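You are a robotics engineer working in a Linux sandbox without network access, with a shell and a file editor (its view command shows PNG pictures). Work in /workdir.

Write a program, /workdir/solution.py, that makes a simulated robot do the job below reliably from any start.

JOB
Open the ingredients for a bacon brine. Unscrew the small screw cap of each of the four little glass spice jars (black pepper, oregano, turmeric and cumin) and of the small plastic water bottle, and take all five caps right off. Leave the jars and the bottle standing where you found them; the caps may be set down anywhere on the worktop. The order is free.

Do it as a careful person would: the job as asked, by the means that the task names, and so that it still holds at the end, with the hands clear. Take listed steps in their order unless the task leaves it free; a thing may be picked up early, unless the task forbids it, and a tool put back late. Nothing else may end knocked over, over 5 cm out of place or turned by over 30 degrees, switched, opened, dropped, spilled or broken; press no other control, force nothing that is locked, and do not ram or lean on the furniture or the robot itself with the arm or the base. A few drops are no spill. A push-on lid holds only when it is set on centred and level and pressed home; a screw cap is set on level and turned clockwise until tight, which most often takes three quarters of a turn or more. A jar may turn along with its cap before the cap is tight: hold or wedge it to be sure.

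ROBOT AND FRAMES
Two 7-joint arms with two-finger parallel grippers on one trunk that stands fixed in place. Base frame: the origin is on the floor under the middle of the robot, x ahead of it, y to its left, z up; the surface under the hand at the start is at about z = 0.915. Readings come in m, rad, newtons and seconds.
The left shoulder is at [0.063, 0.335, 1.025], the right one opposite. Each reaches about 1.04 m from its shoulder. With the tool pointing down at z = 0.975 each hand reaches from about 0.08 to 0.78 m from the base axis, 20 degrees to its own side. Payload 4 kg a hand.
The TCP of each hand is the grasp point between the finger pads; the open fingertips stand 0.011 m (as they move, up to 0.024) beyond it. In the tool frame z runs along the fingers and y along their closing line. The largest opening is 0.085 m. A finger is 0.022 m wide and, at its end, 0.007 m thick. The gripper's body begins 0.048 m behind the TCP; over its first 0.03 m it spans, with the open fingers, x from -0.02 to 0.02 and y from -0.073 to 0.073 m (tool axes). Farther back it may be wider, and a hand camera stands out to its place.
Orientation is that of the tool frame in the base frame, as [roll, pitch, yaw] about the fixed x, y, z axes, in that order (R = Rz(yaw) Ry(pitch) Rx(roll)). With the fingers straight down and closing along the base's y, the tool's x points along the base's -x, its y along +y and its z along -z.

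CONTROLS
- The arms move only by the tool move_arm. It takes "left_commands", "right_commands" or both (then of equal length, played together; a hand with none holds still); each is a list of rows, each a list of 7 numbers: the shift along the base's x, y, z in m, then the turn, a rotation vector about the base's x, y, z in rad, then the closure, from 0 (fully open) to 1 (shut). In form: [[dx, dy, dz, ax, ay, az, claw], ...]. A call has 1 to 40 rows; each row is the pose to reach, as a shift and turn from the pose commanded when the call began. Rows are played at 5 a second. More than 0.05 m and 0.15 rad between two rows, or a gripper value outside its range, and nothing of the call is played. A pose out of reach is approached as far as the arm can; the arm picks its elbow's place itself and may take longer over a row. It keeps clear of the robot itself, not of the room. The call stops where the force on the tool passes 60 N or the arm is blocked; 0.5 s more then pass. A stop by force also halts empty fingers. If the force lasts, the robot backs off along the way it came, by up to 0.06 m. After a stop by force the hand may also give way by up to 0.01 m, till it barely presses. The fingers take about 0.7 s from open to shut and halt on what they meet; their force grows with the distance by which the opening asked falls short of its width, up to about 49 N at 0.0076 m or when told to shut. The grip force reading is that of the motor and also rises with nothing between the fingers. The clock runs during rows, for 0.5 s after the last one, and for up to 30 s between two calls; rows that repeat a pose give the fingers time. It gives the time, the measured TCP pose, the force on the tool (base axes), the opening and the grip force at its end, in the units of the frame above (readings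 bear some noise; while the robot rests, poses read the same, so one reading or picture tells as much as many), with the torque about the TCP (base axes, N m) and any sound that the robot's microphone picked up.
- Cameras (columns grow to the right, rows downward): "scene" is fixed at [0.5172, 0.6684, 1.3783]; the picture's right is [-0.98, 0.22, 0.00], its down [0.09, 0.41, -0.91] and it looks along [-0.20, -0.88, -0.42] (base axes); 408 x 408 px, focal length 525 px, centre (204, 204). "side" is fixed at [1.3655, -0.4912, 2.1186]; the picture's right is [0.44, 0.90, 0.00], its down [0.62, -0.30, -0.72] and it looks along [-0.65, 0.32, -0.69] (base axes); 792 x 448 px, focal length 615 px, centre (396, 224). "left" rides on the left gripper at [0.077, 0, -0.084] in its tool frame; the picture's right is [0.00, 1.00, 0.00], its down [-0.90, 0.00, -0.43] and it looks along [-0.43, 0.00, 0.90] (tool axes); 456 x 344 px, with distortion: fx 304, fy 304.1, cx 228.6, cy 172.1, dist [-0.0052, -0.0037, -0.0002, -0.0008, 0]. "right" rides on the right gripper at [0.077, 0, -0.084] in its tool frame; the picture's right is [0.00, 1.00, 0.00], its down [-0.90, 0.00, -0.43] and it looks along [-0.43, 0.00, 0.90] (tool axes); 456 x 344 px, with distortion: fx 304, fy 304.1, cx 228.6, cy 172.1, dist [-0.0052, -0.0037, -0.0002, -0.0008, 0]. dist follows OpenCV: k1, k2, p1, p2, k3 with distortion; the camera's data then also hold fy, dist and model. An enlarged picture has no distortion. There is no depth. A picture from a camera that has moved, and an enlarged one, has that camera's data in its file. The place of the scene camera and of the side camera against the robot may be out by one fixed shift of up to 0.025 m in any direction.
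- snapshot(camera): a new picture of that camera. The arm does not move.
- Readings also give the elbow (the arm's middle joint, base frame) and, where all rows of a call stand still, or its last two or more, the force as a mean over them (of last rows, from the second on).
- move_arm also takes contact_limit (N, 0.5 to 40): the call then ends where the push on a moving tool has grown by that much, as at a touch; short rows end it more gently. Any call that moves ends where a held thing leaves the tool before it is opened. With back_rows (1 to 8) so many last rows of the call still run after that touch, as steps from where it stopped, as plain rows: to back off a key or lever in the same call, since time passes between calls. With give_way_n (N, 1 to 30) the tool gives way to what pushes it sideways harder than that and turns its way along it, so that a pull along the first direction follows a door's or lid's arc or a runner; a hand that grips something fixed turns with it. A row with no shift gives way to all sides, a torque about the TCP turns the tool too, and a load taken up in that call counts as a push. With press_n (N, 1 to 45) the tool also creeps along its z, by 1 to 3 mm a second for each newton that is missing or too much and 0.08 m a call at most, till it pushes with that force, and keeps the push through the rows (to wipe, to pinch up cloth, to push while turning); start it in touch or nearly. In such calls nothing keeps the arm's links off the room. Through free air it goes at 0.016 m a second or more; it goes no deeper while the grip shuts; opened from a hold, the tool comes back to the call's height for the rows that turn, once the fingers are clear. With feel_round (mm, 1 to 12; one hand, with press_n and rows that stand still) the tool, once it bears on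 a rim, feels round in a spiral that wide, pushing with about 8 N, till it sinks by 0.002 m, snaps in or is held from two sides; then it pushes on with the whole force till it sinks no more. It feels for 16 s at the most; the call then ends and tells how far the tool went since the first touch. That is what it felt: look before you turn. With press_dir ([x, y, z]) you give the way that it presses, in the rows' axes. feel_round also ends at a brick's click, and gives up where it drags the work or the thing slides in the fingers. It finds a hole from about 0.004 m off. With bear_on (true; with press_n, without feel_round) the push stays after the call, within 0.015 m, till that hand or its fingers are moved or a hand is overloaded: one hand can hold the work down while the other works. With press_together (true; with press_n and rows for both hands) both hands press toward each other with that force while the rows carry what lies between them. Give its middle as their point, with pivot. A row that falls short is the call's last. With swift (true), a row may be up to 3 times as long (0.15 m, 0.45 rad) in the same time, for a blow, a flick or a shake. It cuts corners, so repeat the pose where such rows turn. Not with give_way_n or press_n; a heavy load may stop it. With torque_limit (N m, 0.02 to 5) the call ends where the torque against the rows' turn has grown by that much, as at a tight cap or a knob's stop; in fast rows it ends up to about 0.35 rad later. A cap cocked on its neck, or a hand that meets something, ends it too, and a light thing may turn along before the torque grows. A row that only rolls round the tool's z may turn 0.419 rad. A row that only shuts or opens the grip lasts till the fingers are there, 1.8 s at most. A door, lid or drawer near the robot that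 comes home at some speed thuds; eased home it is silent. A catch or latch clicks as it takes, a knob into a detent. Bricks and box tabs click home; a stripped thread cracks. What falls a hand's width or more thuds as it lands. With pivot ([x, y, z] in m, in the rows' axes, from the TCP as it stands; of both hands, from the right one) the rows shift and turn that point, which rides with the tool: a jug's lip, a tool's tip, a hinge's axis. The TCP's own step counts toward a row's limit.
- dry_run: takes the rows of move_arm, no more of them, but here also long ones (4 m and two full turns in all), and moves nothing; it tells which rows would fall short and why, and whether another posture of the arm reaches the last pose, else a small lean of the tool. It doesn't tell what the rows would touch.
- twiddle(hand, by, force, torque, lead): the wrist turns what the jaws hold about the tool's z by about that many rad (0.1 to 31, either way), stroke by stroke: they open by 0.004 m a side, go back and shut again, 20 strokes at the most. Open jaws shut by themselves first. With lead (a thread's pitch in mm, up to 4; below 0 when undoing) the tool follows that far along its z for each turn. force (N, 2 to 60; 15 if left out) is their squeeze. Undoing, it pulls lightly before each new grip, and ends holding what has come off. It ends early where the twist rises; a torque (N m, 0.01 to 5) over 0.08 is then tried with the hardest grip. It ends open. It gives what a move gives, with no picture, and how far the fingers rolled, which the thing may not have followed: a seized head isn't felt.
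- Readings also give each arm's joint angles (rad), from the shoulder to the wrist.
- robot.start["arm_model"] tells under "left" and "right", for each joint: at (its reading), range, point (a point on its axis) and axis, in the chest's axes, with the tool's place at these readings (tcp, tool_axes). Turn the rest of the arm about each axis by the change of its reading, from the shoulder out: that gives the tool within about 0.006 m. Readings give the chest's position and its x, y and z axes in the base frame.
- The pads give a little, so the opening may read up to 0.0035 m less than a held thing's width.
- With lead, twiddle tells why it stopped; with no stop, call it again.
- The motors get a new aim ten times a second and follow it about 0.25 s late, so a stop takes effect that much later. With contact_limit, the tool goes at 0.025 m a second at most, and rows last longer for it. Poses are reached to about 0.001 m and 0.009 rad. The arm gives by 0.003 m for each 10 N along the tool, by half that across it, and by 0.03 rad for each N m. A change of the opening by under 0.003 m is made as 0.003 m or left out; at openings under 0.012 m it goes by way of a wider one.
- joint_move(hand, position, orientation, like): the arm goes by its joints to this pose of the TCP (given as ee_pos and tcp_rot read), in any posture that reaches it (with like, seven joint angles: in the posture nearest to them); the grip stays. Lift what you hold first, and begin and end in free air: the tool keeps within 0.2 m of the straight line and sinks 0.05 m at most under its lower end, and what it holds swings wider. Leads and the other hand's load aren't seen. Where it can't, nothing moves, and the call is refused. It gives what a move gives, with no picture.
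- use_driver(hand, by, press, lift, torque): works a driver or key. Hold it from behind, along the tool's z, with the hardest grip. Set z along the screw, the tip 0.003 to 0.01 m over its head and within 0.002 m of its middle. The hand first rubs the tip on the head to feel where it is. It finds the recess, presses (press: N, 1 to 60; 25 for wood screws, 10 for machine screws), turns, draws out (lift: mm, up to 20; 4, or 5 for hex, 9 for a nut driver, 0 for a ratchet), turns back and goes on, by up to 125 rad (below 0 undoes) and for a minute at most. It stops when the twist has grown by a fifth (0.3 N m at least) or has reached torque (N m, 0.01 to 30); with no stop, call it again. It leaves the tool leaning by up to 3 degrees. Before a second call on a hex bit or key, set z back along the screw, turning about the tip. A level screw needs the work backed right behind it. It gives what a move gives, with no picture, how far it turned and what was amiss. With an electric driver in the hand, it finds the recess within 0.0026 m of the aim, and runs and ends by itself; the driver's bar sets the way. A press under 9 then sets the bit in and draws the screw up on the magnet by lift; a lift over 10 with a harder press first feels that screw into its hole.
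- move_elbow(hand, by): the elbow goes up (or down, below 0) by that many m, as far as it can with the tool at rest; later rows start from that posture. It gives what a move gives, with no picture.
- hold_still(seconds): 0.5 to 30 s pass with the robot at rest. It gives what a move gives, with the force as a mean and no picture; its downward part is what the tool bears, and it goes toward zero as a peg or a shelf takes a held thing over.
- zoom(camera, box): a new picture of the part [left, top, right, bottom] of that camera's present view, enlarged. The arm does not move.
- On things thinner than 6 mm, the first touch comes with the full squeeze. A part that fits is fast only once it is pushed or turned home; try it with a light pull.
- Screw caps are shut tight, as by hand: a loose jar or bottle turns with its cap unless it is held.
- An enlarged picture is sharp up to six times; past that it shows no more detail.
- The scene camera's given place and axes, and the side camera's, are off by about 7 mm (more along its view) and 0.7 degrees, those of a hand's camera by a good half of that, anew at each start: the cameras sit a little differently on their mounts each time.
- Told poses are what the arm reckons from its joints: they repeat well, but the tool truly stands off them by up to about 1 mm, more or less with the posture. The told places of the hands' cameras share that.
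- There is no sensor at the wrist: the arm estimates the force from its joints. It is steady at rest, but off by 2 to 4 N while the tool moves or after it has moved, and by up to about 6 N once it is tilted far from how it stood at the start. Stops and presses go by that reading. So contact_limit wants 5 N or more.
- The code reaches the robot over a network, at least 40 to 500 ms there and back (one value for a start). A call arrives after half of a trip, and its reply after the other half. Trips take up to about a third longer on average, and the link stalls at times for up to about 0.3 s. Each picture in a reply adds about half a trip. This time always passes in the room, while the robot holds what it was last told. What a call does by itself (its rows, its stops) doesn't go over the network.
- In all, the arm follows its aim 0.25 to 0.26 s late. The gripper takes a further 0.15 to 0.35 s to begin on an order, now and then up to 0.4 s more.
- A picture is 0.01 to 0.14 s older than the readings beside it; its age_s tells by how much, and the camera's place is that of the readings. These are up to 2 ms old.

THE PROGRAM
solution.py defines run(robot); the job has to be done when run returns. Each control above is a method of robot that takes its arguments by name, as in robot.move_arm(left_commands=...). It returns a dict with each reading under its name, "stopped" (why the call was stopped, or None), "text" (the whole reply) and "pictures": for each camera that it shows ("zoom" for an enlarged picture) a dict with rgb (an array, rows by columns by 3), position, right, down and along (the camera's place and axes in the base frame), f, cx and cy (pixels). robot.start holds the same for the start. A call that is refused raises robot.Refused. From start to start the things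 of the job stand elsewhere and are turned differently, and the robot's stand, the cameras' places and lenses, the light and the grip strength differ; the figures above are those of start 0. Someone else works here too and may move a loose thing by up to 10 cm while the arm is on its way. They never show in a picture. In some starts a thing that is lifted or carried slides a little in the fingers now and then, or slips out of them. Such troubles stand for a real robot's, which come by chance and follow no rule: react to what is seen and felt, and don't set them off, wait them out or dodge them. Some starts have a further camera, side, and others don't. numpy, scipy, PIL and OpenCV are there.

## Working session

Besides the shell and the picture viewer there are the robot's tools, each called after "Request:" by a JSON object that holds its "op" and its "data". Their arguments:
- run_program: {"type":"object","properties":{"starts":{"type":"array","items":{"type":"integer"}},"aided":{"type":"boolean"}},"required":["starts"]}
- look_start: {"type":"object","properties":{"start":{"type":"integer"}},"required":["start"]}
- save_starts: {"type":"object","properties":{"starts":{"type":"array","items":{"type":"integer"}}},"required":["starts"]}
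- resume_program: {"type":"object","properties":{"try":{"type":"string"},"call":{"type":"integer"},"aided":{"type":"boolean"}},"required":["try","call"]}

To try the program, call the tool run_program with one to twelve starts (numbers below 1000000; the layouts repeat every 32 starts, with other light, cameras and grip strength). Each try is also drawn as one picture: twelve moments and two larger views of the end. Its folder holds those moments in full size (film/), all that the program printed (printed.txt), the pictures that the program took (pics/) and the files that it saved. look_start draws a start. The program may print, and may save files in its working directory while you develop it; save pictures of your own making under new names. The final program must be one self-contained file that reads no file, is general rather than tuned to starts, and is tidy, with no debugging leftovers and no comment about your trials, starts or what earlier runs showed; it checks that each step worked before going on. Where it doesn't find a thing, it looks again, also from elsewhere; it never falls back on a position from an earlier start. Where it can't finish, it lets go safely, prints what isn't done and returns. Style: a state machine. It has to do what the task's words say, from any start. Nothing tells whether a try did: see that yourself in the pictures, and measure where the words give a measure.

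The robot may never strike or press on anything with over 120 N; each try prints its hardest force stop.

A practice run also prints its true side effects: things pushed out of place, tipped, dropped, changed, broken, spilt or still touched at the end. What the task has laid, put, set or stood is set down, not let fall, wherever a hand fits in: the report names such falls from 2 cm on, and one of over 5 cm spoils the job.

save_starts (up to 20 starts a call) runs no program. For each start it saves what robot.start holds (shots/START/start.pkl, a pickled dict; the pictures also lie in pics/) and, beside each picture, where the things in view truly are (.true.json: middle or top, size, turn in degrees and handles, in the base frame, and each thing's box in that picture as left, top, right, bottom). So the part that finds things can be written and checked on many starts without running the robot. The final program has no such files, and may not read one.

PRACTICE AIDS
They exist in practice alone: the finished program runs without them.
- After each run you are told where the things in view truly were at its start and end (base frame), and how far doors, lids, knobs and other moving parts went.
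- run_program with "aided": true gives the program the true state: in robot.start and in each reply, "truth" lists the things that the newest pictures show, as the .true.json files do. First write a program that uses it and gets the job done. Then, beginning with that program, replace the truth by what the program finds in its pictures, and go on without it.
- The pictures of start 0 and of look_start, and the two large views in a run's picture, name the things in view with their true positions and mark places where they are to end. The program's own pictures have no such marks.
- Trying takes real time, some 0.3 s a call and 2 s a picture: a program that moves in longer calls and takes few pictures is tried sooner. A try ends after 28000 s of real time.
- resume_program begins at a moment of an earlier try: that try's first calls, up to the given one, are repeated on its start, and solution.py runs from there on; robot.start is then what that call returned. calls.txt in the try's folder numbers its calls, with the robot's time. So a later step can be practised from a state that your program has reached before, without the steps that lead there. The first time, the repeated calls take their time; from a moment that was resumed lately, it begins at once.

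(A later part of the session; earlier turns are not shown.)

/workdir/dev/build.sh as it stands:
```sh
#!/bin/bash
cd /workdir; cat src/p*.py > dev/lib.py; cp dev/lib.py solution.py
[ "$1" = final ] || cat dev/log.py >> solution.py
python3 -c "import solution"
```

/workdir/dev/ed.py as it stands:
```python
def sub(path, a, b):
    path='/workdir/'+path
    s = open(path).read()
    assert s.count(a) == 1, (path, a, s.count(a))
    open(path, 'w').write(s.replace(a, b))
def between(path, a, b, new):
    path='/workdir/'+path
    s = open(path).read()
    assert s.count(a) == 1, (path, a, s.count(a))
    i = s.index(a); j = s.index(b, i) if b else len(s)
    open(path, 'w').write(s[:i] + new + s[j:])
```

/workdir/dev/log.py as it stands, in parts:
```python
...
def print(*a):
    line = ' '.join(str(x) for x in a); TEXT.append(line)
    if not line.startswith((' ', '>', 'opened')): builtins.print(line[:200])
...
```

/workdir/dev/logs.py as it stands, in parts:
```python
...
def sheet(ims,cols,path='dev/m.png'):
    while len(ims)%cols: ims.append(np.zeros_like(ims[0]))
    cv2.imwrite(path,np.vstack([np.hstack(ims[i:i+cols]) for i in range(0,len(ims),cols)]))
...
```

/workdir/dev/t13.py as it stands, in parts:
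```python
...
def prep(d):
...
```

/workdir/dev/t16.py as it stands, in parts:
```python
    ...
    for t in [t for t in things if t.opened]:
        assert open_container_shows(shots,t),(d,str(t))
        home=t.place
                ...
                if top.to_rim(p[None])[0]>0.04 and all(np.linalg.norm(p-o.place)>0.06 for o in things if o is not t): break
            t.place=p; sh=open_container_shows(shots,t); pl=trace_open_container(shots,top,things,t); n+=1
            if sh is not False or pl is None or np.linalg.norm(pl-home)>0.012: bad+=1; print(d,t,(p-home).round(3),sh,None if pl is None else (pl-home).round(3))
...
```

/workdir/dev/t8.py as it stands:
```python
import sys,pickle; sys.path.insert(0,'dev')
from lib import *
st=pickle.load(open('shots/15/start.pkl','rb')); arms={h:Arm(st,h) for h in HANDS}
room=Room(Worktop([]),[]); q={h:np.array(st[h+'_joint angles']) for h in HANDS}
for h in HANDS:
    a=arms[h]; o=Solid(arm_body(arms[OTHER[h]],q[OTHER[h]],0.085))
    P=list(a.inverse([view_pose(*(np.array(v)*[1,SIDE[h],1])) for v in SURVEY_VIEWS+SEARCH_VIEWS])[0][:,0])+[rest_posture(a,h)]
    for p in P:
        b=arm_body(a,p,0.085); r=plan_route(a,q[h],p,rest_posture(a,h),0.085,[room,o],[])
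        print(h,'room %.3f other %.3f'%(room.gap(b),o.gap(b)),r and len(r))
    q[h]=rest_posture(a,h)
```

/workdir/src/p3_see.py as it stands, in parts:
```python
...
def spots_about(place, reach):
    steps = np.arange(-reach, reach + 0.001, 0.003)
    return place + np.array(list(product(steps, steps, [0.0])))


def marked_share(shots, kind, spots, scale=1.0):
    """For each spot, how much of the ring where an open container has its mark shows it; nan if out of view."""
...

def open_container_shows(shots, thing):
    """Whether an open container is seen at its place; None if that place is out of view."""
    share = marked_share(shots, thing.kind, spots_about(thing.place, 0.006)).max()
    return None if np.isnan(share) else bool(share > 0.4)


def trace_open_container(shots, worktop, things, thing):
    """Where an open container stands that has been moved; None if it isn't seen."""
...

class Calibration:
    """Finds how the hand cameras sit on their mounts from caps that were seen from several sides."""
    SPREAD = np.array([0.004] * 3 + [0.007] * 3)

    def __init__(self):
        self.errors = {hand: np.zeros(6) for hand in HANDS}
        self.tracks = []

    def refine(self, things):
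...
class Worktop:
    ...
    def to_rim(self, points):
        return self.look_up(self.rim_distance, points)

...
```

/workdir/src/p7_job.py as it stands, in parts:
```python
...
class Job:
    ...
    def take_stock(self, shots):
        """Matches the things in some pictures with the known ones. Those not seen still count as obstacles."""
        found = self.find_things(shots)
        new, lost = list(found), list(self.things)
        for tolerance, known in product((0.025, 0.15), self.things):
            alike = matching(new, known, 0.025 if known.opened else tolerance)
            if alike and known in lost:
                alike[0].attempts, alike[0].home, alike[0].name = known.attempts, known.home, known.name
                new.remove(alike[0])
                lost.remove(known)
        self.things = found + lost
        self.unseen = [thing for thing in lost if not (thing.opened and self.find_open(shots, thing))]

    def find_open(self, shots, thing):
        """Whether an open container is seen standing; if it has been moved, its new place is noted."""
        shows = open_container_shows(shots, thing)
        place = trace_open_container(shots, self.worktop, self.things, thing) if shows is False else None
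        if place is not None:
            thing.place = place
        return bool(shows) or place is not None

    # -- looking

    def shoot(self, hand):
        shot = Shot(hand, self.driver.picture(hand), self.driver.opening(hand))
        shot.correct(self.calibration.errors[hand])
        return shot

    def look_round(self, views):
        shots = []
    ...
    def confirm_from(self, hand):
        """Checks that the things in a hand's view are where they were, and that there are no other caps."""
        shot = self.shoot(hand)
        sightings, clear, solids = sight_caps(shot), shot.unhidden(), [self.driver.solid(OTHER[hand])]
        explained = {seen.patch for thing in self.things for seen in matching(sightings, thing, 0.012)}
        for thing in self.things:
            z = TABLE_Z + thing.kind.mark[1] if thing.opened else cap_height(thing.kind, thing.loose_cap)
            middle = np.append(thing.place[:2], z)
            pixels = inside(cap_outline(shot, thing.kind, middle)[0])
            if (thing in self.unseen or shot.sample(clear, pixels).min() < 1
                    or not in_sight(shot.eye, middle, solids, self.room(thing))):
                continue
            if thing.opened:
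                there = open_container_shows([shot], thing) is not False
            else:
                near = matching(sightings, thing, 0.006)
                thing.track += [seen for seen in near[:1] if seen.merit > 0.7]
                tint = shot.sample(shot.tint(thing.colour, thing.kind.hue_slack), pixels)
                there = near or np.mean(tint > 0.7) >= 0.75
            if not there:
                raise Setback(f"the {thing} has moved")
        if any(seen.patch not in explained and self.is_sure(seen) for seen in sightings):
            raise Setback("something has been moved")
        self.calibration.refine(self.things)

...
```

```bash
cd /workdir; python3 - <<'E'
import sys; sys.path.insert(0,'dev')
from ed import *
p='src/p3_see.py'
between(p,'''def open_container_shows''','''class Calibration:''','''def find_open_container(shots, worktop, things, thing):
    """Where an open container is seen standing: at its known place, or else near it. None if it isn't seen."""
    spots = spots_about(thing.place, 0.111)
    contrast = marked_share(shots, thing.kind, spots) - np.nan_to_num(marked_share(shots, thing.kind, spots, 2.5))
    at_place = contrast[np.linalg.norm(spots - thing.place, axis=1) < 0.008]
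    if np.any(at_place > 0.4):
        return thing.place
    free = worktop.to_rim(spots) > 0.015
    for other in things:
        free &= other is thing or np.linalg.norm(spots - other.place, axis=1) > thing.kind.width
    contrast = np.nan_to_num(contrast) * free
    return spots[contrast.argmax()] if contrast.max() > 0.55 and np.isfinite(at_place).all() else None


''')
p='src/p7_job.py'
between(p,'''        self.things = found + lost''','''    # -- looking''','''        self.things, self.unseen = found + lost, []
        for thing in lost:
            place = find_open_container(shots, self.worktop, self.things, thing) if thing.opened else None
            if place is None:
                self.unseen.append(thing)
            else:
                thing.place = place

''')
sub(p,'''                there = open_container_shows([shot], thing) is not False
''','''                gone = marked_share([shot], thing.kind, spots_about(thing.place, 0.006)).max() < 0.4
''')
sub(p,'''                there = near or np.mean(tint > 0.7) >= 0.75
            if not there:''','''                gone = not near and np.mean(tint > 0.7) < 0.75
            if gone:''')
p='dev/t16.py'
sub(p,"assert open_container_shows(shots,t),(d,str(t))","if find_open_container(shots,top,things,t) is not t.place: print('NOT STAYING',d,t)")
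sub(p,"sh=open_container_shows(shots,t); pl=trace_open_container(shots,top,things,t)","sh=False; pl=find_open_container(shots,top,things,t)")
E
dev/build.sh; python3 dev/t16.py runs/010* runs/007_start1* > /tmp/a.txt & python3 dev/t16.py runs/009* runs/007_start[2357] > /tmp/b.txt; wait; cut -c1-150 /tmp/a.txt /tmp/b.txt
```

```text
runs/010_start208 orange-capped spice jar at [0.44, -0.02] [ 0.009 -0.021  0.   ] False [ 0.009 -0.021  0.   ]
runs/010_start208 yellow-capped spice jar at [0.39, 0.31] [0.068 0.014 0.   ] False None
runs/010_start208 yellow-capped spice jar at [0.4, 0.3] [0.077 0.009 0.   ] False None
runs/010_start208 yellow-capped water bottle at [0.35, -0.43] [-0.073 -0.035  0.   ] False None
runs/010_start219 yellow-capped spice jar at [0.4, -0.2] [ 0.013 -0.016  0.   ] False [ 0.013 -0.016  0.   ]
runs/010_start221 yellow-capped water bottle at [0.46, -0.43] [ 0.007 -0.03   0.   ] False None
runs/010_start222 orange-capped spice jar at [0.52, -0.05] [ 0.006 -0.022  0.   ] False [ 0.006 -0.022  0.   ]
7 140 [0.0032 0.0058 0.0072]
[] ['orange cap at [0.47, 0.07]', 'yellow cap at [0.63, -0.09]', 'green cap at [0.41, 0.23]', 'yellow cap at [0.39, 0.11]', 'yellow cap at [0.56, -0.5
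[] ['green-capped spice jar at [0.58, 0.04]', 'yellow-capped spice jar at [0.61, -0.19]', 'yellow-capped spice jar at [0.56, 0.12]', 'orange-capped sp
runs/009_start114 orange-capped spice jar at [0.34, 0.02] [-0.005  0.04   0.   ] False None
runs/009_start114 orange-capped spice jar at [0.33, 0.0] [-0.013  0.027  0.   ] False None
runs/009_start117 yellow-capped spice jar at [0.61, 0.21] [ 0.013 -0.016  0.   ] False [ 0.013 -0.016  0.   ]
runs/009_start117 orange-capped spice jar at [0.38, -0.01] [ 0.009 -0.023  0.   ] False [ 0.009 -0.023  0.   ]
runs/007_start2 yellow-capped spice jar at [0.54, 0.29] [-0.051 -0.006  0.   ] False None
runs/007_start2 yellow-capped spice jar at [0.6, 0.21] [ 0.005 -0.086  0.   ] False None
NOT STAYING runs/007_start2 green-capped spice jar at [0.55, 0.09]
runs/007_start2 green-capped spice jar at [0.58, 0.1] [0.035 0.01  0.   ] False None
runs/007_start2 green-capped spice jar at [0.58, 0.09] [0.028 0.001 0.   ] False None
runs/007_start2 orange-capped spice jar at [0.68, -0.02] [0.036 0.028 0.   ] False [ 0.036 -0.08   0.   ]
runs/007_start2 orange-capped spice jar at [0.62, -0.08] [-0.019 -0.028  0.   ] False [ 0.035 -0.079  0.   ]
10 160 [0.0033 0.0064 0.01  ]
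[] ['yellow cap at [0.48, -0.23]', 'green cap at [0.51, 0.1]', 'yellow cap at [0.52, 0.18]', 'orange cap at [0.49, -0.12]', 'yellow cap at [0.55, -0.5
[] ['green-capped spice jar at [0.42, 0.13]', 'yellow-capped spice jar at [0.37, -0.24]', 'yellow-capped spice jar at [0.38, 0.24]', 'orange-capped sp
```

```bash
cd /workdir; python3 - <<'E'
import sys; sys.path.insert(0,'dev')
from t13 import *
things,shots,top,alls=prep('runs/007_start2')
print([(s.n,s.state) for s in alls[-14:]])
for t in things:
    if t.opened: print(t, find_open_container(alls[-12:],top,things,t) is t.place, find_open_container(alls[-12:-6],top,things,t) is t.place)
E
python3 dev/t8.py | head -20
```

```text
[(334, 'approach'), (337, 'approach'), (339, 'approach'), (342, 'approach'), (344, 'approach'), (351, 'centre'), (354, 'centre'), (380, 'set_down'), (389, 'survey'), (392, 'survey'), (395, 'survey'), (401, 'survey'), (404, 'survey'), (407, 'survey')]
yellow-capped spice jar at [0.59, 0.3] True True
yellow-capped spice jar at [0.6, -0.16] True True
green-capped spice jar at [0.55, 0.09] False False
orange-capped spice jar at [0.64, -0.05] True True
yellow-capped water bottle at [0.66, -0.26] True False
left room 0.055 other 0.100 1
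left room 0.055 other 0.100 1
left room 0.054 other 0.100 1
left room 0.055 other 0.100 1
left room 0.055 other 0.100 1
left room 0.055 other 0.100 1
left room 0.055 other 0.100 1
right room 0.055 other 0.100 1
right room 0.055 other 0.100 1
right room 0.055 other 0.100 1
right room 0.055 other 0.100 1
right room 0.055 other 0.100 1
right room 0.055 other 0.100 1
right room 0.055 other 0.100 1
```

Request:
{"op": "run_program", "data": {"starts": [300,301,302,303,304,305,306,307,308,309,310,311], "aided": true}}

```text
start 300: the program ran to its end; ended at 812 s after 407 calls; force stops 0; side effects: none; picture: runs/011_start300/film.png
truly, at the start (base frame, m): spice jar middle [0.498, -0.082, 0.965], turned -34.0 degrees; spice jar middle [0.559, 0.116, 0.965], turned 147.0 degrees; spice jar middle [0.586, 0.043, 0.965], turned 6.0 degrees; spice jar middle [0.613, -0.192, 0.965], turned 163.0 degrees; water bottle middle [0.584, -0.377, 1.021], turned 35.0 degrees; lid middle [0.498, -0.082, 1.009], turned -34.0 degrees; lid middle [0.559, 0.116, 1.009], turned 147.0 degrees; lid middle [0.586, 0.043, 1.009], turned 6.0 degrees; lid middle [0.584, -0.377, 1.125], turned 35.0 degrees; lid middle [0.613, -0.192, 1.009], turned 163.0 degrees
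truly, at the end (base frame, m): spice jar middle [0.498, -0.082, 0.965], turned -34.0 degrees; spice jar middle [0.559, 0.115, 0.965], turned 147.0 degrees; spice jar middle [0.586, 0.043, 0.965], turned 6.0 degrees; spice jar middle [0.613, -0.193, 0.965], turned 163.0 degrees; water bottle middle [0.584, -0.377, 1.021], turned 36.0 degrees
FAKE open green-capped spice jar at [0.59, 0.04] by [-0.027 -0.051] skip 0
approach: the green-capped spice jar at [0.56, -0.01] has moved
All five caps are off and lie on the worktop.

start 301: the program ran to its end; ended at 765 s after 390 calls; force stops 0; side effects: none; picture: runs/011_start301/film.png
truly, at the start (base frame, m): spice jar middle [0.455, -0.053, 0.965], turned -163.0 degrees; spice jar middle [0.456, 0.298, 0.965], turned -131.0 degrees; spice jar middle [0.551, 0.189, 0.965], turned -59.0 degrees; spice jar middle [0.524, -0.201, 0.965], turned 140.0 degrees; water bottle middle [0.585, -0.322, 1.021], turned -18.0 degrees; lid middle [0.455, -0.053, 1.009], turned -163.0 degrees; lid middle [0.524, -0.201, 1.009], turned 140.0 degrees; lid middle [0.456, 0.298, 1.009], turned -131.0 degrees; lid middle [0.551, 0.189, 1.009], turned -59.0 degrees; lid middle [0.585, -0.322, 1.125], turned -18.0 degrees
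truly, at the end (base frame, m): spice jar middle [0.456, -0.053, 0.965], turned -163.0 degrees; spice jar middle [0.455, 0.3, 0.965], turned -129.0 degrees; spice jar middle [0.551, 0.19, 0.965], turned -59.0 degrees; spice jar middle [0.524, -0.2, 0.965], turned 144.0 degrees; water bottle middle [0.585, -0.322, 1.021], turned -18.0 degrees; lid middle [0.504, 0.388, 0.924], turned -173.0 degrees
truly, parts that move: disposer button slides from 0 (shut) to 6 (open) mm: -0 at the start, -0 to -0 on the way, -0 at the end
FAKE target yellow-capped spice jar at [0.52, -0.2] by [ 0.095 -0.021] skip 1
approach: something has been moved
FAKE cap orange cap at [0.53, 0.01] by [ 0.041 -0.057] skip 1
All five caps are off and lie on the worktop.

start 302: the program ran to its end; ended at 842 s after 388 calls; force stops 0; side effects: none; picture: runs/011_start302/film.png
truly, at the start (base frame, m): spice jar middle [0.634, -0.082, 0.965], turned -82.0 degrees; spice jar middle [0.418, 0.268, 0.965], turned 146.0 degrees; spice jar middle [0.486, 0.097, 0.965], turned 73.0 degrees; spice jar middle [0.545, -0.166, 0.965], turned -61.0 degrees; water bottle middle [0.574, -0.347, 1.021], turned -49.0 degrees; lid middle [0.486, 0.097, 1.009], turned 73.0 degrees; lid middle [0.418, 0.268, 1.009], turned 146.0 degrees; lid middle [0.545, -0.166, 1.009], turned -61.0 degrees; lid middle [0.574, -0.347, 1.125], turned -49.0 degrees; lid middle [0.634, -0.082, 1.009], turned -82.0 degrees
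truly, at the end (base frame, m): spice jar middle [0.634, -0.082, 0.965], turned -82.0 degrees; spice jar middle [0.415, 0.269, 0.965], turned 149.0 degrees; spice jar middle [0.485, 0.098, 0.965], turned 75.0 degrees; spice jar middle [0.545, -0.164, 0.965], turned -61.0 degrees; water bottle middle [0.575, -0.346, 1.021], turned -48.0 degrees; lid middle [0.463, 0.357, 0.924], turned 109.0 degrees
truly, parts that move: disposer button slides from 0 (shut) to 6 (open) mm: -0 at the start, -0 to -0 on the way, -0 at the end
FAKE target yellow-capped spice jar at [0.55, -0.16] by [-0.015  0.004] skip 0
approach: something has been moved
FAKE open green-capped spice jar at [0.49, 0.1] by [ 0.005 -0.093] skip 0
All five caps are off and lie on the worktop.

start 303: the program ran to its end; ended at 836 s after 417 calls; force stops 0; side effects: none; picture: runs/011_start303/film.png
truly, at the start (base frame, m): spice jar middle [0.619, -0.026, 0.965], turned -43.0 degrees; spice jar middle [0.664, 0.257, 0.965], turned 107.0 degrees; spice jar middle [0.643, 0.042, 0.965], turned -6.0 degrees; spice jar middle [0.561, -0.137, 0.965], turned -121.0 degrees; water bottle middle [0.622, -0.249, 1.021], turned 83.0 degrees; lid middle [0.561, -0.137, 1.009], turned -121.0 degrees; lid middle [0.622, -0.249, 1.125], turned 83.0 degrees; lid middle [0.619, -0.026, 1.009], turned -43.0 degrees; lid middle [0.643, 0.042, 1.009], turned -6.0 degrees; lid middle [0.664, 0.257, 1.009], turned 107.0 degrees
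truly, at the end (base frame, m): spice jar middle [0.619, -0.026, 0.965], turned -43.0 degrees; spice jar middle [0.664, 0.257, 0.965], turned 108.0 degrees; spice jar middle [0.642, 0.041, 0.965], turned -6.0 degrees; spice jar middle [0.561, -0.136, 0.965], turned -121.0 degrees; water bottle middle [0.622, -0.25, 1.021], turned 83.0 degrees
FAKE target green-capped spice jar at [0.64, 0.04] by [0.037 0.005] skip 1
approach: the holder met something on its way down
set_down: the load has slipped out of the right hand
FAKE cap yellow cap at [0.49, -0.02] by [-0.056  0.02 ] skip 1
All five caps are off and lie on the worktop.

start 304: the program ran to its end; ended at 905 s after 458 calls; force stops 0; side effects: none; picture: runs/011_start304/film.png
truly, at the start (base frame, m): spice jar middle [0.429, 0.002, 0.965], turned -131.0 degrees; spice jar middle [0.32, 0.293, 0.965], turned -84.0 degrees; spice jar middle [0.492, 0.121, 0.965], turned 35.0 degrees; spice jar middle [0.49, -0.189, 0.965], turned 9.0 degrees; water bottle middle [0.427, -0.395, 1.021], turned 66.0 degrees; lid middle [0.492, 0.121, 1.009], turned 35.0 degrees; lid middle [0.49, -0.189, 1.009], turned 9.0 degrees; lid middle [0.429, 0.002, 1.009], turned -131.0 degrees; lid middle [0.32, 0.293, 1.009], turned -84.0 degrees; lid middle [0.427, -0.395, 1.125], turned 66.0 degrees
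truly, at the end (base frame, m): spice jar middle [0.434, 0.004, 0.965], turned -131.0 degrees; spice jar middle [0.32, 0.293, 0.965], turned -84.0 degrees; spice jar middle [0.491, 0.121, 0.965], turned 34.0 degrees; spice jar middle [0.49, -0.189, 0.965], turned 9.0 degrees; water bottle middle [0.426, -0.395, 1.021], turned 65.0 degrees; lid middle [0.415, 0.327, 0.924], turned -79.0 degrees
truly, parts that move: disposer button slides from 0 (shut) to 6 (open) mm: -0 at the start, -0 to -0 on the way, -0 at the end; soap pump slides from 0 (shut) to 14 (open) mm: -0 at the start, -0 to -0 on the way, -0 at the end
FAKE target orange-capped spice jar at [0.43, 0.0] by [0.015 0.031] skip 1
approach: the holder met something on its way down
FAKE target orange-capped spice jar at [0.43, 0.0] by [0.022 0.013] skip 1
centre: the orange-capped spice jar at [0.45, 0.01] isn't under the hand
All five caps are off and lie on the worktop.

start 305: the program ran to its end; ended at 832 s after 421 calls; force stops 0; side effects: none; picture: runs/011_start305/film.png
truly, at the start (base frame, m): spice jar middle [0.429, 0.1, 0.965], turned 21.0 degrees; spice jar middle [0.558, 0.367, 0.965], turned 172.0 degrees; spice jar middle [0.5, 0.257, 0.965], turned 28.0 degrees; spice jar middle [0.472, -0.142, 0.965], turned 146.0 degrees; water bottle middle [0.608, -0.203, 1.021], turned 90.0 degrees; lid middle [0.472, -0.142, 1.009], turned 146.0 degrees; lid middle [0.429, 0.1, 1.009], turned 21.0 degrees; lid middle [0.608, -0.203, 1.125], turned 90.0 degrees; lid middle [0.5, 0.257, 1.009], turned 28.0 degrees; lid middle [0.558, 0.367, 1.009], turned 172.0 degrees
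truly, at the end (base frame, m): spice jar middle [0.429, 0.1, 0.965], turned 21.0 degrees; spice jar middle [0.558, 0.367, 0.965], turned 173.0 degrees; spice jar middle [0.5, 0.257, 0.965], turned 29.0 degrees; spice jar middle [0.472, -0.142, 0.965], turned 145.0 degrees; water bottle middle [0.604, -0.204, 1.021], turned 89.0 degrees
truly, parts that move: soap pump slides from 0 (shut) to 14 (open) mm: -0 at the start, -0 to -0 on the way, -0 at the end
FAKE target green-capped spice jar at [0.5, 0.26] by [0.015 0.008] skip 1
approach: the green-capped spice jar at [0.52, 0.27] has moved
FAKE open yellow-capped spice jar at [0.56, 0.37] by [-0.013 -0.011] skip 1
All five caps are off and lie on the worktop.

start 306: the program ran to its end; ended at 927 s after 441 calls; force stops 0; side effects: none; picture: runs/011_start306/film.png
truly, at the start (base frame, m): spice jar middle [0.343, -0.025, 0.965], turned -37.0 degrees; spice jar middle [0.419, 0.278, 0.965], turned -47.0 degrees; spice jar middle [0.324, 0.112, 0.965], turned 179.0 degrees; spice jar middle [0.403, -0.177, 0.965], turned -42.0 degrees; water bottle middle [0.418, -0.396, 1.021], turned 25.0 degrees; lid middle [0.324, 0.112, 1.009], turned 179.0 degrees; lid middle [0.403, -0.177, 1.009], turned -42.0 degrees; lid middle [0.418, -0.396, 1.125], turned 25.0 degrees; lid middle [0.343, -0.025, 1.009], turned -37.0 degrees; lid middle [0.419, 0.278, 1.009], turned -47.0 degrees
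truly, at the end (base frame, m): spice jar middle [0.343, -0.025, 0.965], turned -37.0 degrees; spice jar middle [0.418, 0.277, 0.965], turned -46.0 degrees; spice jar middle [0.323, 0.112, 0.965], turned 179.0 degrees; spice jar middle [0.402, -0.177, 0.965], turned -43.0 degrees; water bottle middle [0.418, -0.396, 1.021], turned 25.0 degrees; lid middle [0.398, 0.376, 0.924], turned -108.0 degrees
FAKE target orange-capped spice jar at [0.34, -0.03] by [0.009 0.04 ] skip 1
approach: the holder met something on its way down
FAKE target yellow-capped water bottle at [0.42, -0.39] by [-0.075 -0.043] skip 0
approach: the yellow-capped water bottle at [0.34, -0.44] has moved
All five caps are off and lie on the worktop.

start 307: the program ran to its end; ended at 881 s after 456 calls; force stops 0; side effects: none; picture: runs/011_start307/film.png
truly, at the start (base frame, m): spice jar middle [0.682, 0.049, 0.965], turned -139.0 degrees; spice jar middle [0.539, 0.357, 0.965], turned -67.0 degrees; spice jar middle [0.677, 0.206, 0.965], turned 148.0 degrees; spice jar middle [0.657, -0.04, 0.965], turned 119.0 degrees; water bottle middle [0.611, -0.259, 1.021], turned 135.0 degrees; lid middle [0.611, -0.259, 1.125], turned 135.0 degrees; lid middle [0.539, 0.357, 1.009], turned -67.0 degrees; lid middle [0.657, -0.04, 1.009], turned 119.0 degrees; lid middle [0.677, 0.206, 1.009], turned 148.0 degrees; lid middle [0.682, 0.049, 1.009], turned -139.0 degrees
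truly, at the end (base frame, m): spice jar middle [0.681, 0.047, 0.965], turned -138.0 degrees; spice jar middle [0.539, 0.358, 0.965], turned -66.0 degrees; spice jar middle [0.677, 0.206, 0.965], turned 147.0 degrees; spice jar middle [0.656, -0.038, 0.965], turned 121.0 degrees; water bottle middle [0.611, -0.259, 1.021], turned 135.0 degrees
truly, parts that move: disposer button slides from 0 (shut) to 6 (open) mm: -0 at the start, -0 to -0 on the way, -0 at the end
FAKE target orange-capped spice jar at [0.68, 0.05] by [0.026 0.071] skip 1
approach: the orange-capped spice jar at [0.71, 0.12] has moved
FAKE cap yellow cap at [0.73, -0.1] by [ 0.007 -0.02 ] skip 1
approach: something has been moved
All five caps are off and lie on the worktop.

start 308: the program ran to its end; ended at 792 s after 391 calls; force stops 0; side effects: none; picture: runs/011_start308/film.png
truly, at the start (base frame, m): spice jar middle [0.599, 0.032, 0.965], turned 111.0 degrees; spice jar middle [0.51, 0.312, 0.965], turned 66.0 degrees; spice jar middle [0.584, 0.141, 0.965], turned 73.0 degrees; spice jar middle [0.597, -0.136, 0.965], turned 4.0 degrees; water bottle middle [0.439, -0.256, 1.021], turned -18.0 degrees; lid middle [0.439, -0.256, 1.125], turned -18.0 degrees; lid middle [0.584, 0.141, 1.009], turned 73.0 degrees; lid middle [0.51, 0.312, 1.009], turned 66.0 degrees; lid middle [0.597, -0.136, 1.009], turned 4.0 degrees; lid middle [0.599, 0.032, 1.009], turned 111.0 degrees
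truly, at the end (base frame, m): spice jar middle [0.599, 0.03, 0.965], turned 114.0 degrees; spice jar middle [0.51, 0.312, 0.965], turned 66.0 degrees; spice jar middle [0.584, 0.141, 0.965], turned 73.0 degrees; spice jar middle [0.597, -0.136, 0.965], turned 4.0 degrees; water bottle middle [0.438, -0.256, 1.021], turned -18.0 degrees; lid middle [0.526, 0.412, 0.924], turned 26.0 degrees
FAKE target green-capped spice jar at [0.58, 0.14] by [0.042 0.026] skip 1
approach: the holder met something on its way down
FAKE open orange-capped spice jar at [0.6, 0.03] by [0.044 0.029] skip 0
set_down: the load has slipped out of the left hand
All five caps are off and lie on the worktop.

start 309: the program ran to its end; ended at 861 s after 419 calls; force stops 0; side effects: none; picture: runs/011_start309/film.png
truly, at the start (base frame, m): spice jar middle [0.375, 0.011, 0.965], turned -89.0 degrees; spice jar middle [0.597, 0.229, 0.965], turned 35.0 degrees; spice jar middle [0.519, 0.202, 0.965], turned 112.0 degrees; spice jar middle [0.462, -0.089, 0.965], turned -154.0 degrees; water bottle middle [0.546, -0.252, 1.021], turned 159.0 degrees; lid middle [0.546, -0.252, 1.125], turned 159.0 degrees; lid middle [0.462, -0.089, 1.009], turned -154.0 degrees; lid middle [0.375, 0.011, 1.009], turned -89.0 degrees; lid middle [0.519, 0.202, 1.009], turned 112.0 degrees; lid middle [0.597, 0.229, 1.009], turned 35.0 degrees
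truly, at the end (base frame, m): spice jar middle [0.375, 0.012, 0.965], turned -89.0 degrees; spice jar middle [0.597, 0.229, 0.965], turned 34.0 degrees; spice jar middle [0.519, 0.203, 0.965], turned 113.0 degrees; spice jar middle [0.459, -0.087, 0.965], turned -153.0 degrees; water bottle middle [0.546, -0.252, 1.021], turned 160.0 degrees; lid middle [0.454, 0.316, 0.924], turned 73.0 degrees
FAKE target yellow-capped spice jar at [0.6, 0.23] by [ 0.077 -0.035] skip 0
FAKE open yellow-capped spice jar at [0.46, -0.09] by [-0.042  0.013] skip 0
approach: something has been moved
All five caps are off and lie on the worktop.

start 310: the program ran to its end; ended at 864 s after 450 calls; force stops 0; side effects: none; picture: runs/011_start310/film.png
truly, at the start (base frame, m): spice jar middle [0.554, -0.065, 0.965], turned 127.0 degrees; spice jar middle [0.651, 0.265, 0.965], turned 106.0 degrees; spice jar middle [0.544, 0.19, 0.965], turned 48.0 degrees; spice jar middle [0.444, -0.127, 0.965], turned -52.0 degrees; water bottle middle [0.466, -0.245, 1.021], turned -166.0 degrees; lid middle [0.466, -0.245, 1.125], turned -166.0 degrees; lid middle [0.444, -0.127, 1.009], turned -52.0 degrees; lid middle [0.544, 0.19, 1.009], turned 48.0 degrees; lid middle [0.554, -0.065, 1.009], turned 127.0 degrees; lid middle [0.651, 0.265, 1.009], turned 106.0 degrees
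truly, at the end (base frame, m): spice jar middle [0.554, -0.065, 0.965], turned 127.0 degrees; spice jar middle [0.651, 0.265, 0.965], turned 106.0 degrees; spice jar middle [0.544, 0.191, 0.965], turned 48.0 degrees; spice jar middle [0.444, -0.127, 0.965], turned -51.0 degrees; water bottle middle [0.466, -0.245, 1.021], turned -166.0 degrees
FAKE target yellow-capped spice jar at [0.44, -0.13] by [0.043 0.026] skip 1
approach: the yellow-capped spice jar at [0.49, -0.1] has moved
FAKE cap orange cap at [0.6, -0.15] by [-0.017  0.017] skip 0
approach: something has been moved
All five caps are off and lie on the worktop.

start 311: the program ran to its end; ended at 923 s after 421 calls; force stops 0; side effects: none; picture: runs/011_start311/film.png
truly, at the start (base frame, m): spice jar middle [0.516, 0.002, 0.965], turned 147.0 degrees; spice jar middle [0.418, 0.268, 0.965], turned -24.0 degrees; spice jar middle [0.474, 0.169, 0.965], turned 66.0 degrees; spice jar middle [0.581, -0.171, 0.965], turned 10.0 degrees; water bottle middle [0.39, -0.318, 1.021], turned -6.0 degrees; lid middle [0.39, -0.318, 1.125], turned -6.0 degrees; lid middle [0.474, 0.169, 1.009], turned 66.0 degrees; lid middle [0.418, 0.268, 1.009], turned -24.0 degrees; lid middle [0.516, 0.002, 1.009], turned 147.0 degrees; lid middle [0.581, -0.171, 1.009], turned 10.0 degrees
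truly, at the end (base frame, m): spice jar middle [0.516, 0.001, 0.965], turned 147.0 degrees; spice jar middle [0.418, 0.269, 0.965], turned -23.0 degrees; spice jar middle [0.474, 0.17, 0.965], turned 67.0 degrees; spice jar middle [0.58, -0.17, 0.965], turned 14.0 degrees; water bottle middle [0.39, -0.318, 1.021], turned -6.0 degrees; lid middle [0.489, -0.402, 0.921], turned -112.0 degrees
FAKE target yellow-capped spice jar at [0.42, 0.27] by [ 0.085 -0.017] skip 1
approach: something has been moved
FAKE open yellow-capped spice jar at [0.58, -0.17] by [-0.09  -0.017] skip 1
approach: the yellow-capped spice jar at [0.49, -0.19] has moved
All five caps are off and lie on the worktop.
```

```bash
cd /workdir; for d in 303 304 306 308; do echo == $d; grep -B7 "holder met something" runs/011_start$d/log.txt | cut -c1-150; done; for d in 303 308; do echo == $d; grep -B8 "load has slipped" runs/011_start$d/log.txt | cut -c1-150; done
```

```text
== 303
    #27 80s joint l n0 [0.4984, 0.1919, 1.7015] F [6.2, 1.9, -1.5] Mz -0.77 w 0.0631 0.0 q [-0.1, -0.14, 0.05, 1.36, 1.2, -0.79, -0.86]  
    #28 83s joint l n0 [0.6674, 0.0688, 1.2099] F [6.4, 0.6, -1.5] Mz -0.8 w 0.0631 0.0 q [0.01, 0.4, 0.0, 1.53, 1.7, -0.98, -1.33]  
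    #29 84s move_ r n1 [0.4197, -0.42, 1.3601] F [0.1, 2.9, 1.4] Mz -0.5 w 0.0852 0.2 q [-0.76, -0.26, 0.0, 1.4, -0.64, 1.41, 0.8]  
    #30 87s joint r n0 [0.5813, -0.124, 1.3245] F [-1.4, 1.0, 3.4] Mz -0.33 w 0.0852 0.0 q [-0.03, 0.23, -0.01, 1.09, -0.79, 1.35, 1.05]  
    #32 88s move_ l n5 [0.6672, 0.0693, 1.0577] F [5.4, 1.8, -0.3] Mz -0.82 w 0.0631 0.1 q [-0.03, 0.6, -0.06, 1.76, 1.42, -0.96, -0.81]  
    #37 94s move_ l n21 [0.6672, 0.0687, 1.0343] F [6.5, 2.5, 0.4] Mz -1.07 w 0.0631 0.6 q [-0.04, 0.65, -0.07, 1.78, 1.38, -0.97, -0.73] EXTRA ["stop
    #38 95s move_ l n16 [0.6673, 0.0686, 1.0342] F [6.1, 1.7, 0.6] Mz -0.96 w 0.0631 0.8 q [-0.04, 0.65, -0.07, 1.78, 1.38, -0.96, -0.73] EXTRA ["stop
approach: the holder met something on its way down
== 304
    #87 186s joint l n0 [0.6616, 0.3967, 1.4765] F [4.3, -0.2, -3.3] Mz -0.6 w 0.0633 0.1 q [-0.38, 0.08, 0.07, 1.63, 1.06, -0.81, -0.51]  
    #88 193s joint l n0 [0.4149, 0.0282, 1.2095] F [3.5, 1.5, -2.8] Mz -0.36 w 0.0633 0.0 q [1.17, 0.13, -0.11, 1.61, 0.98, 1.38, 1.5]  
    #89 194s move_ r n1 [0.4202, -0.4202, 1.3601] F [-2.2, -1.5, 0.4] Mz 0.18 w 0.0852 0.1 q [-0.74, -0.27, 0.02, 1.41, -0.64, 1.4, 0.8]  
    #90 197s joint r n0 [0.5064, -0.1396, 1.2369] F [-1.4, -3.9, -0.7] Mz -0.1 w 0.0852 0.1 q [-0.09, 0.25, -0.04, 1.24, -0.77, 1.57, 0.39]  
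    #92 199s move_ l n5 [0.4147, 0.0277, 1.0578] F [1.6, -0.8, -2.3] Mz -0.15 w 0.0633 0.1 q [1.23, 0.28, -0.05, 1.96, 1.12, 1.13, 1.05]  
    #97 204s move_ l n22 [0.4153, 0.0274, 1.0377] F [2.7, -0.8, 0.1] Mz -0.15 w 0.0636 0.4 q [1.23, 0.31, -0.05, 1.99, 1.16, 1.1, 0.98] EXTRA ["stoppe
    #98 205s move_ l n18 [0.4151, 0.0282, 1.0373] F [2.9, -1.0, 0.4] Mz -0.1 w 0.0636 0.3 q [1.23, 0.3, -0.05, 2.0, 1.16, 1.1, 0.97] EXTRA ["stopped i
approach: the holder met something on its way down
== 306
    #93 209s joint r n0 [0.3688, -0.0055, 1.2098] F [2.7, -0.8, 4.3] Mz -0.02 w 0.0632 0.1 q [0.18, 0.52, -0.02, 1.34, 2.04, -1.93, -1.12]  
    #94 211s move_ l n1 [0.3229, 0.1427, 1.2101] F [1.0, -1.0, -2.2] Mz -0.1 w 0.0852 0.1 q [-0.35, -0.04, 0.0, 1.96, 2.09, -1.73, -1.1]  
    #95 215s joint l n0 [0.3328, 0.0348, 1.5417] F [1.8, -1.1, -0.4] Mz -0.27 w 0.0852 0.1 q [0.24, -0.44, 0.0, 1.74, 1.6, -0.79, -1.04]  
    #96 223s joint l n0 [0.2569, 0.0691, 1.2801] F [1.1, -1.0, 0.1] Mz 0.01 w 0.0852 0.1 q [1.45, -0.34, 0.01, 1.62, 0.56, 1.41, -0.88]  
    #98 225s move_ r n5 [0.3685, -0.0048, 1.0572] F [2.6, -0.7, 4.5] Mz 0.11 w 0.0632 0.1 q [0.18, 0.69, -0.02, 1.58, 2.13, -1.73, -0.75]  
    #103 231s move_ r n21 [0.3681, -0.0048, 1.0343] F [1.4, -1.5, 7.3] Mz -0.27 w 0.0632 0.0 q [0.19, 0.73, -0.01, 1.6, 2.14, -1.71, -0.7] EXTRA ["sto
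    #104 232s move_ r n16 [0.3682, -0.0048, 1.0343] F [1.7, -2.1, 7.1] Mz -0.14 w 0.0632 0.3 q [0.19, 0.73, -0.01, 1.6, 2.14, -1.71, -0.71] EXTRA ["st
approach: the holder met something on its way down
== 308
    #24 69s move_ r n1 [0.4198, -0.4201, 1.3603] F [-3.3, -1.7, 2.8] Mz -0.08 w 0.0632 0.1 q [-0.76, -0.26, 0.0, 1.4, -0.64, 1.41, 0.8]  
    #25 72s joint r n0 [0.6364, -0.2222, 1.448] F [-3.2, -4.4, 2.2] Mz 0.32 w 0.0632 0.2 q [-0.23, 0.03, -0.09, 1.32, -1.02, 0.8, 1.02]  
    #26 78s joint r n0 [0.6008, 0.1668, 1.2099] F [-2.0, -4.4, 2.7] Mz 0.42 w 0.0632 0.0 q [1.09, 0.63, -0.04, 1.15, -1.78, -1.09, 1.49]  
    #27 79s move_ l n1 [0.4199, 0.4202, 1.3603] F [0.3, -0.8, 1.0] Mz 0.1 w 0.085 0.0 q [-0.74, -0.26, 0.02, 1.41, -0.64, 1.41, 0.79]  
    #29 82s move_ r n5 [0.6, 0.1675, 1.0579] F [-3.5, -4.3, 2.1] Mz 0.48 w 0.0632 0.0 q [1.12, 0.77, 0.02, 1.4, -1.58, -1.02, 1.04]  
    #34 87s move_ r n21 [0.6005, 0.167, 1.03] F [-4.1, -4.5, 3.8] Mz 0.35 w 0.0632 0.6 q [1.13, 0.81, 0.03, 1.42, -1.55, -1.02, 0.97] EXTRA ["stopped 
    #35 88s move_ r n15 [0.601, 0.1663, 1.0297] F [-3.8, -4.0, 3.0] Mz 0.28 w 0.0632 0.2 q [1.13, 0.81, 0.03, 1.42, -1.55, -1.01, 0.97] EXTRA ["stoppe
approach: the holder met something on its way down
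== 303
    #231 455s move_ r n11 [0.6186, -0.247, 1.146] F [-1.6, 0.3, 1.4] Mz 0.02 w 0.0439 0.1 q [0.38, 0.54, 0.32, 0.85, 0.0, 1.63, -0.82]  
    #232 457s move_ r n1 [0.6179, -0.2472, 1.1461] F [-2.1, 0.6, 1.6] Mz 0.0 w 0.0312 55.7 q [0.38, 0.53, 0.31, 0.85, 0.0, 1.62, -0.82]  
    #233 460s move_ r n11 [0.6182, -0.2539, 1.1464] F [-1.3, 2.4, 2.9] Mz 0.04 w 0.0312 55.9 q [0.05, 0.49, -0.03, 0.91, -0.11, 1.57, 0.61]  
    #234 461s move_ r n3 [0.6179, -0.2542, 1.1508] F [-0.3, 2.0, 1.4] Mz -0.1 w 0.0312 56.1 q [0.05, 0.5, -0.03, 0.89, -0.11, 1.58, 0.61]  
> set_down t=461 call 234
    #235 464s move_ r n3 [0.6178, -0.254, 1.1744] F [-1.7, 1.4, -0.3] Mz -0.07 w 0.0312 56.0 q [0.05, 0.51, -0.03, 0.79, -0.11, 1.67, 0.6]  
    #236 465s move_ r n6 [0.6406, -0.3816, 1.1748] F [-1.0, 2.8, 1.0] Mz -0.22 w 0.0312 56.0 q [-0.19, 0.61, -0.03, 0.61, -0.16, 1.77, 0.82]  
    #237 469s move_ r n11 [0.6409, -0.3825, 0.9549] F [-2.7, 3.3, 1.1] Mz -0.14 w 0.0 40.1 q [-0.21, 0.62, -0.05, 1.31, -0.16, 1.07, 0.93] EXTRA ['sto
set_down: the load has slipped out of the right hand
== 308
    #356 696s move_ l n1 [0.5827, 0.1411, 1.0274] F [-1.4, -1.2, 1.0] Mz -0.01 w 0.0507 0.1 q [0.36, 0.62, 0.04, 1.05, -0.02, 1.47, -1.03]  
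    #357 699s move_ l n11 [0.5829, 0.141, 1.0275] F [-1.9, -0.5, 0.5] Mz 0.1 w 0.0507 0.1 q [0.22, 0.63, -0.26, 1.04, 0.16, 1.48, 0.25]  
    #358 701s move_ l n1 [0.583, 0.1412, 1.0278] F [0.4, 0.6, 1.5] Mz -0.01 w 0.0386 53.4 q [0.22, 0.63, -0.26, 1.04, 0.16, 1.48, 0.25]  
    #359 704s move_ l n11 [0.5826, 0.1411, 1.0282] F [-0.5, -1.7, 1.5] Mz -0.24 w 0.0386 52.9 q [0.35, 0.61, 0.02, 1.06, -0.02, 1.47, -1.03]  
    #360 705s move_ l n3 [0.5828, 0.1407, 1.0331] F [-0.6, -1.3, 0.9] Mz -0.24 w 0.0386 52.9 q [0.35, 0.61, 0.02, 1.04, -0.02, 1.48, -1.03]  
> set_down t=705 call 360
    #361 707s move_ l n3 [0.5827, 0.1409, 1.056] F [-1.6, -0.9, 0.9] Mz 0.02 w 0.0386 52.4 q [0.35, 0.61, 0.02, 0.98, -0.02, 1.56, -1.03]  
    #362 708s move_ l n4 [0.5999, 0.2394, 1.0562] F [-2.3, -1.3, 1.5] Mz -0.13 w 0.0386 0.2 q [0.18, 0.58, 0.04, 1.02, -0.03, 1.54, -0.84]  
set_down: the load has slipped out of the left hand
```

```bash
cd /workdir; for d in 303 308; do echo == $d; grep -B1 -A26 "load has slipped" runs/011_start$d/log.txt | cut -c1-420 | grep -v "joint"; done; python3 dev/logs.py 011_start303:33-36 011_start304:93-96 011_start306:99-102 011_start308:30-33; python3 - <<'E'
import sys; sys.path.insert(0,'dev')
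from logs import *
im=cv2.imread('dev/m.png'); t=[im[r*344:(r+1)*344,c*456:(c+1)*456] for r in range(3) for c in range(3)][:8]
sheet([cv2.resize(x,None,fx=0.8,fy=0.8,interpolation=cv2.INTER_AREA) for x in t],4)
E
```

```text
== 303
    #237 469s move_ r n11 [0.6409, -0.3825, 0.9549] F [-2.7, 3.3, 1.1] Mz -0.14 w 0.0 40.1 q [-0.21, 0.62, -0.05, 1.31, -0.16, 1.07, 0.93] EXTRA ['stopped in row 11 (right hand): the held thing left the tool; the commanded pose is now the measured one'] stopped in row 11 (right hand): the held thing left the tool; the commanded pose is now the measured one
set_down: the load has slipped out of the right hand
> recover t=469 call 237
    #238 470s move_ r n1 [0.6408, -0.3824, 0.9551] F [-2.7, 3.2, 1.0] Mz -0.13 w 0.0437 0.1 q [-0.21, 0.62, -0.05, 1.31, -0.16, 1.07, 0.93]  
    #239 474s move_ r n13 [0.6411, -0.382, 1.2099] F [-1.5, 0.2, 1.2] Mz -0.09 w 0.0432 0.0 q [-0.21, 0.53, -0.05, 0.67, -0.15, 1.69, 0.83]  
    #241 478s move_ l n1 [0.6122, -0.2497, 1.0456] F [3.5, 1.4, 0.7] Mz -0.23 w 0.0835 0.0 q [1.2, 0.96, 0.12, 1.03, 1.36, 1.02, -1.89]  
    #242 481s move_ l n11 [0.59, -0.2494, 1.2102] F [4.6, 1.0, -0.2] Mz -0.18 w 0.0835 0.1 q [1.21, 0.83, 0.06, 0.77, 1.21, 1.18, -1.47]  
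> survey t=481 call 242
    #243 482s move_ l n1 [0.5899, -0.2496, 1.2102] F [4.0, 1.0, 0.9] Mz -0.16 w 0.0835 0.0 q [1.21, 0.83, 0.06, 0.77, 1.21, 1.17, -1.48]  
    #254 507s move_ r n1 [0.42, -0.42, 1.3601] F [-3.3, 4.4, 1.1] Mz -0.82 w 0.0852 0.0 q [-0.76, -0.26, 0.0, 1.41, -0.64, 1.41, 0.8]  
   found spice jar yellow [ 0.4946 -0.0246] loose  5
   found spice jar green [0.6424 0.0423]   5
   found spice jar yellow [0.6617 0.2569]   4
   found spice jar orange [ 0.6361 -0.1257] loose  4
   found water bottle yellow [ 0.6338 -0.3879] loose  3
   found spice jar yellow [ 0.5599 -0.1375]  open 0
   found spice jar orange [ 0.6188 -0.0272]  open 0
   found water bottle yellow [ 0.6221 -0.2509]  open 0
   cal {'left': array([-0.0008, -0.0006, -0.007 , -0.004 , -0.0008,  0.0029]), 'right': array([ 0.0024, -0.0031,  0.0009,  0.0012, -0.0083,  0.0009])}
== 308
    #362 708s move_ l n4 [0.5999, 0.2394, 1.0562] F [-2.3, -1.3, 1.5] Mz -0.13 w 0.0386 0.2 q [0.18, 0.58, 0.04, 1.02, -0.03, 1.54, -0.84]  
set_down: the load has slipped out of the left hand
> recover t=708 call 362
    #363 709s move_ l n1 [0.5999, 0.2396, 1.0562] F [-1.8, -1.2, 1.5] Mz -0.13 w 0.0554 0.0 q [0.18, 0.58, 0.04, 1.02, -0.02, 1.54, -0.84] EXTRA ['heard: thud'] 
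    #364 712s move_ l n10 [0.5826, 0.142, 1.2098] F [-0.5, -0.9, 0.1] Mz -0.06 w 0.0554 0.1 q [0.36, 0.46, 0.03, 0.76, -0.02, 1.68, -1.03]  
    #366 720s move_ r n1 [0.58, 0.1413, 0.9574] F [-3.1, -3.7, 2.8] Mz 0.37 w 0.0636 0.0 q [1.16, 0.88, 0.06, 1.58, -1.44, -1.03, 0.7]  
    #367 724s move_ r n16 [0.5578, 0.1417, 1.21] F [-3.1, -3.3, 0.8] Mz 0.28 w 0.0636 0.0 q [1.14, 0.53, -0.04, 1.32, -1.75, -1.13, 1.4]  
> survey t=724 call 367
    #370 735s move_ l n1 [0.4203, 0.4202, 1.3603] F [-0.4, -0.9, 0.5] Mz 0.08 w 0.085 0.1 q [-0.75, -0.26, 0.01, 1.41, -0.64, 1.41, 0.8]  
    #381 764s move_ r n1 [0.4203, -0.4205, 1.3605] F [-1.8, -2.7, 1.7] Mz 0.2 w 0.085 0.0 q [-0.76, -0.26, 0.01, 1.41, -0.65, 1.41, 0.8]  
   found spice jar orange [0.6784 0.1667] loose  4
   found water bottle yellow [ 0.5364 -0.3409] loose  4
   found spice jar yellow [ 0.675  -0.1993] loose  4
   found spice jar green [0.5993 0.2399] loose  4
   found spice jar yellow [0.5256 0.4115] loose  2
   found spice jar yellow [ 0.5966 -0.1352]  open 0
   found spice jar green [0.5828 0.1409]  open 0
011_start303 34 left [('spice', 'orange', '', 0.92, [0.623, -0.026]), ('spice', 'green', '', 0.41, [0.645, 0.04])]
011_start303 36 right [('spice', 'orange', '', 0.74, [0.616, -0.032]), ('spice', 'yellow', '', 0.71, [0.559, -0.142]), ('water', 'yellow', '', 0.32, [0.562, -0.142]), ('spice', 'green', '', 0.51, [0.64, 0.038]), ('spice', 'green', 'loose', 0.53, [0.654, 0.073])]
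011_start304 94 left [('spice', 'orange', '', 0.92, [0.435, 0.001]), ('spice', 'green', 'loose', 0.79, [0.573, 0.055])]
011_start304 96 right [('spice', 'orange', '', 0.71, [0.434, 0.003]), ('spice', 'yellow', '', 0.8, [0.491, -0.185]), ('spice', 'yellow', '', 0.95, [0.32, 0.303]), ('spice', 'green', 'loose', 0.97, [0.57, 0.061])]
011_start306 100 left [('spice', 'orange', '', 0.71, [0.339, -0.024]), ('spice', 'yellow', '', 0.91, [0.415, 0.274]), ('spice', 'yellow', '', 0.96, [0.397, -0.173]), ('spice', 'green', 'loose', 0.93, [0.448, 0.111])]
011_start306 102 right []
011_start308 31 left [('spice', 'yellow', '', 0.98, [0.509, 0.312]), ('water', 'yellow', '', 0.93, [0.484, 0.339])]
011_start308 33 right []
```

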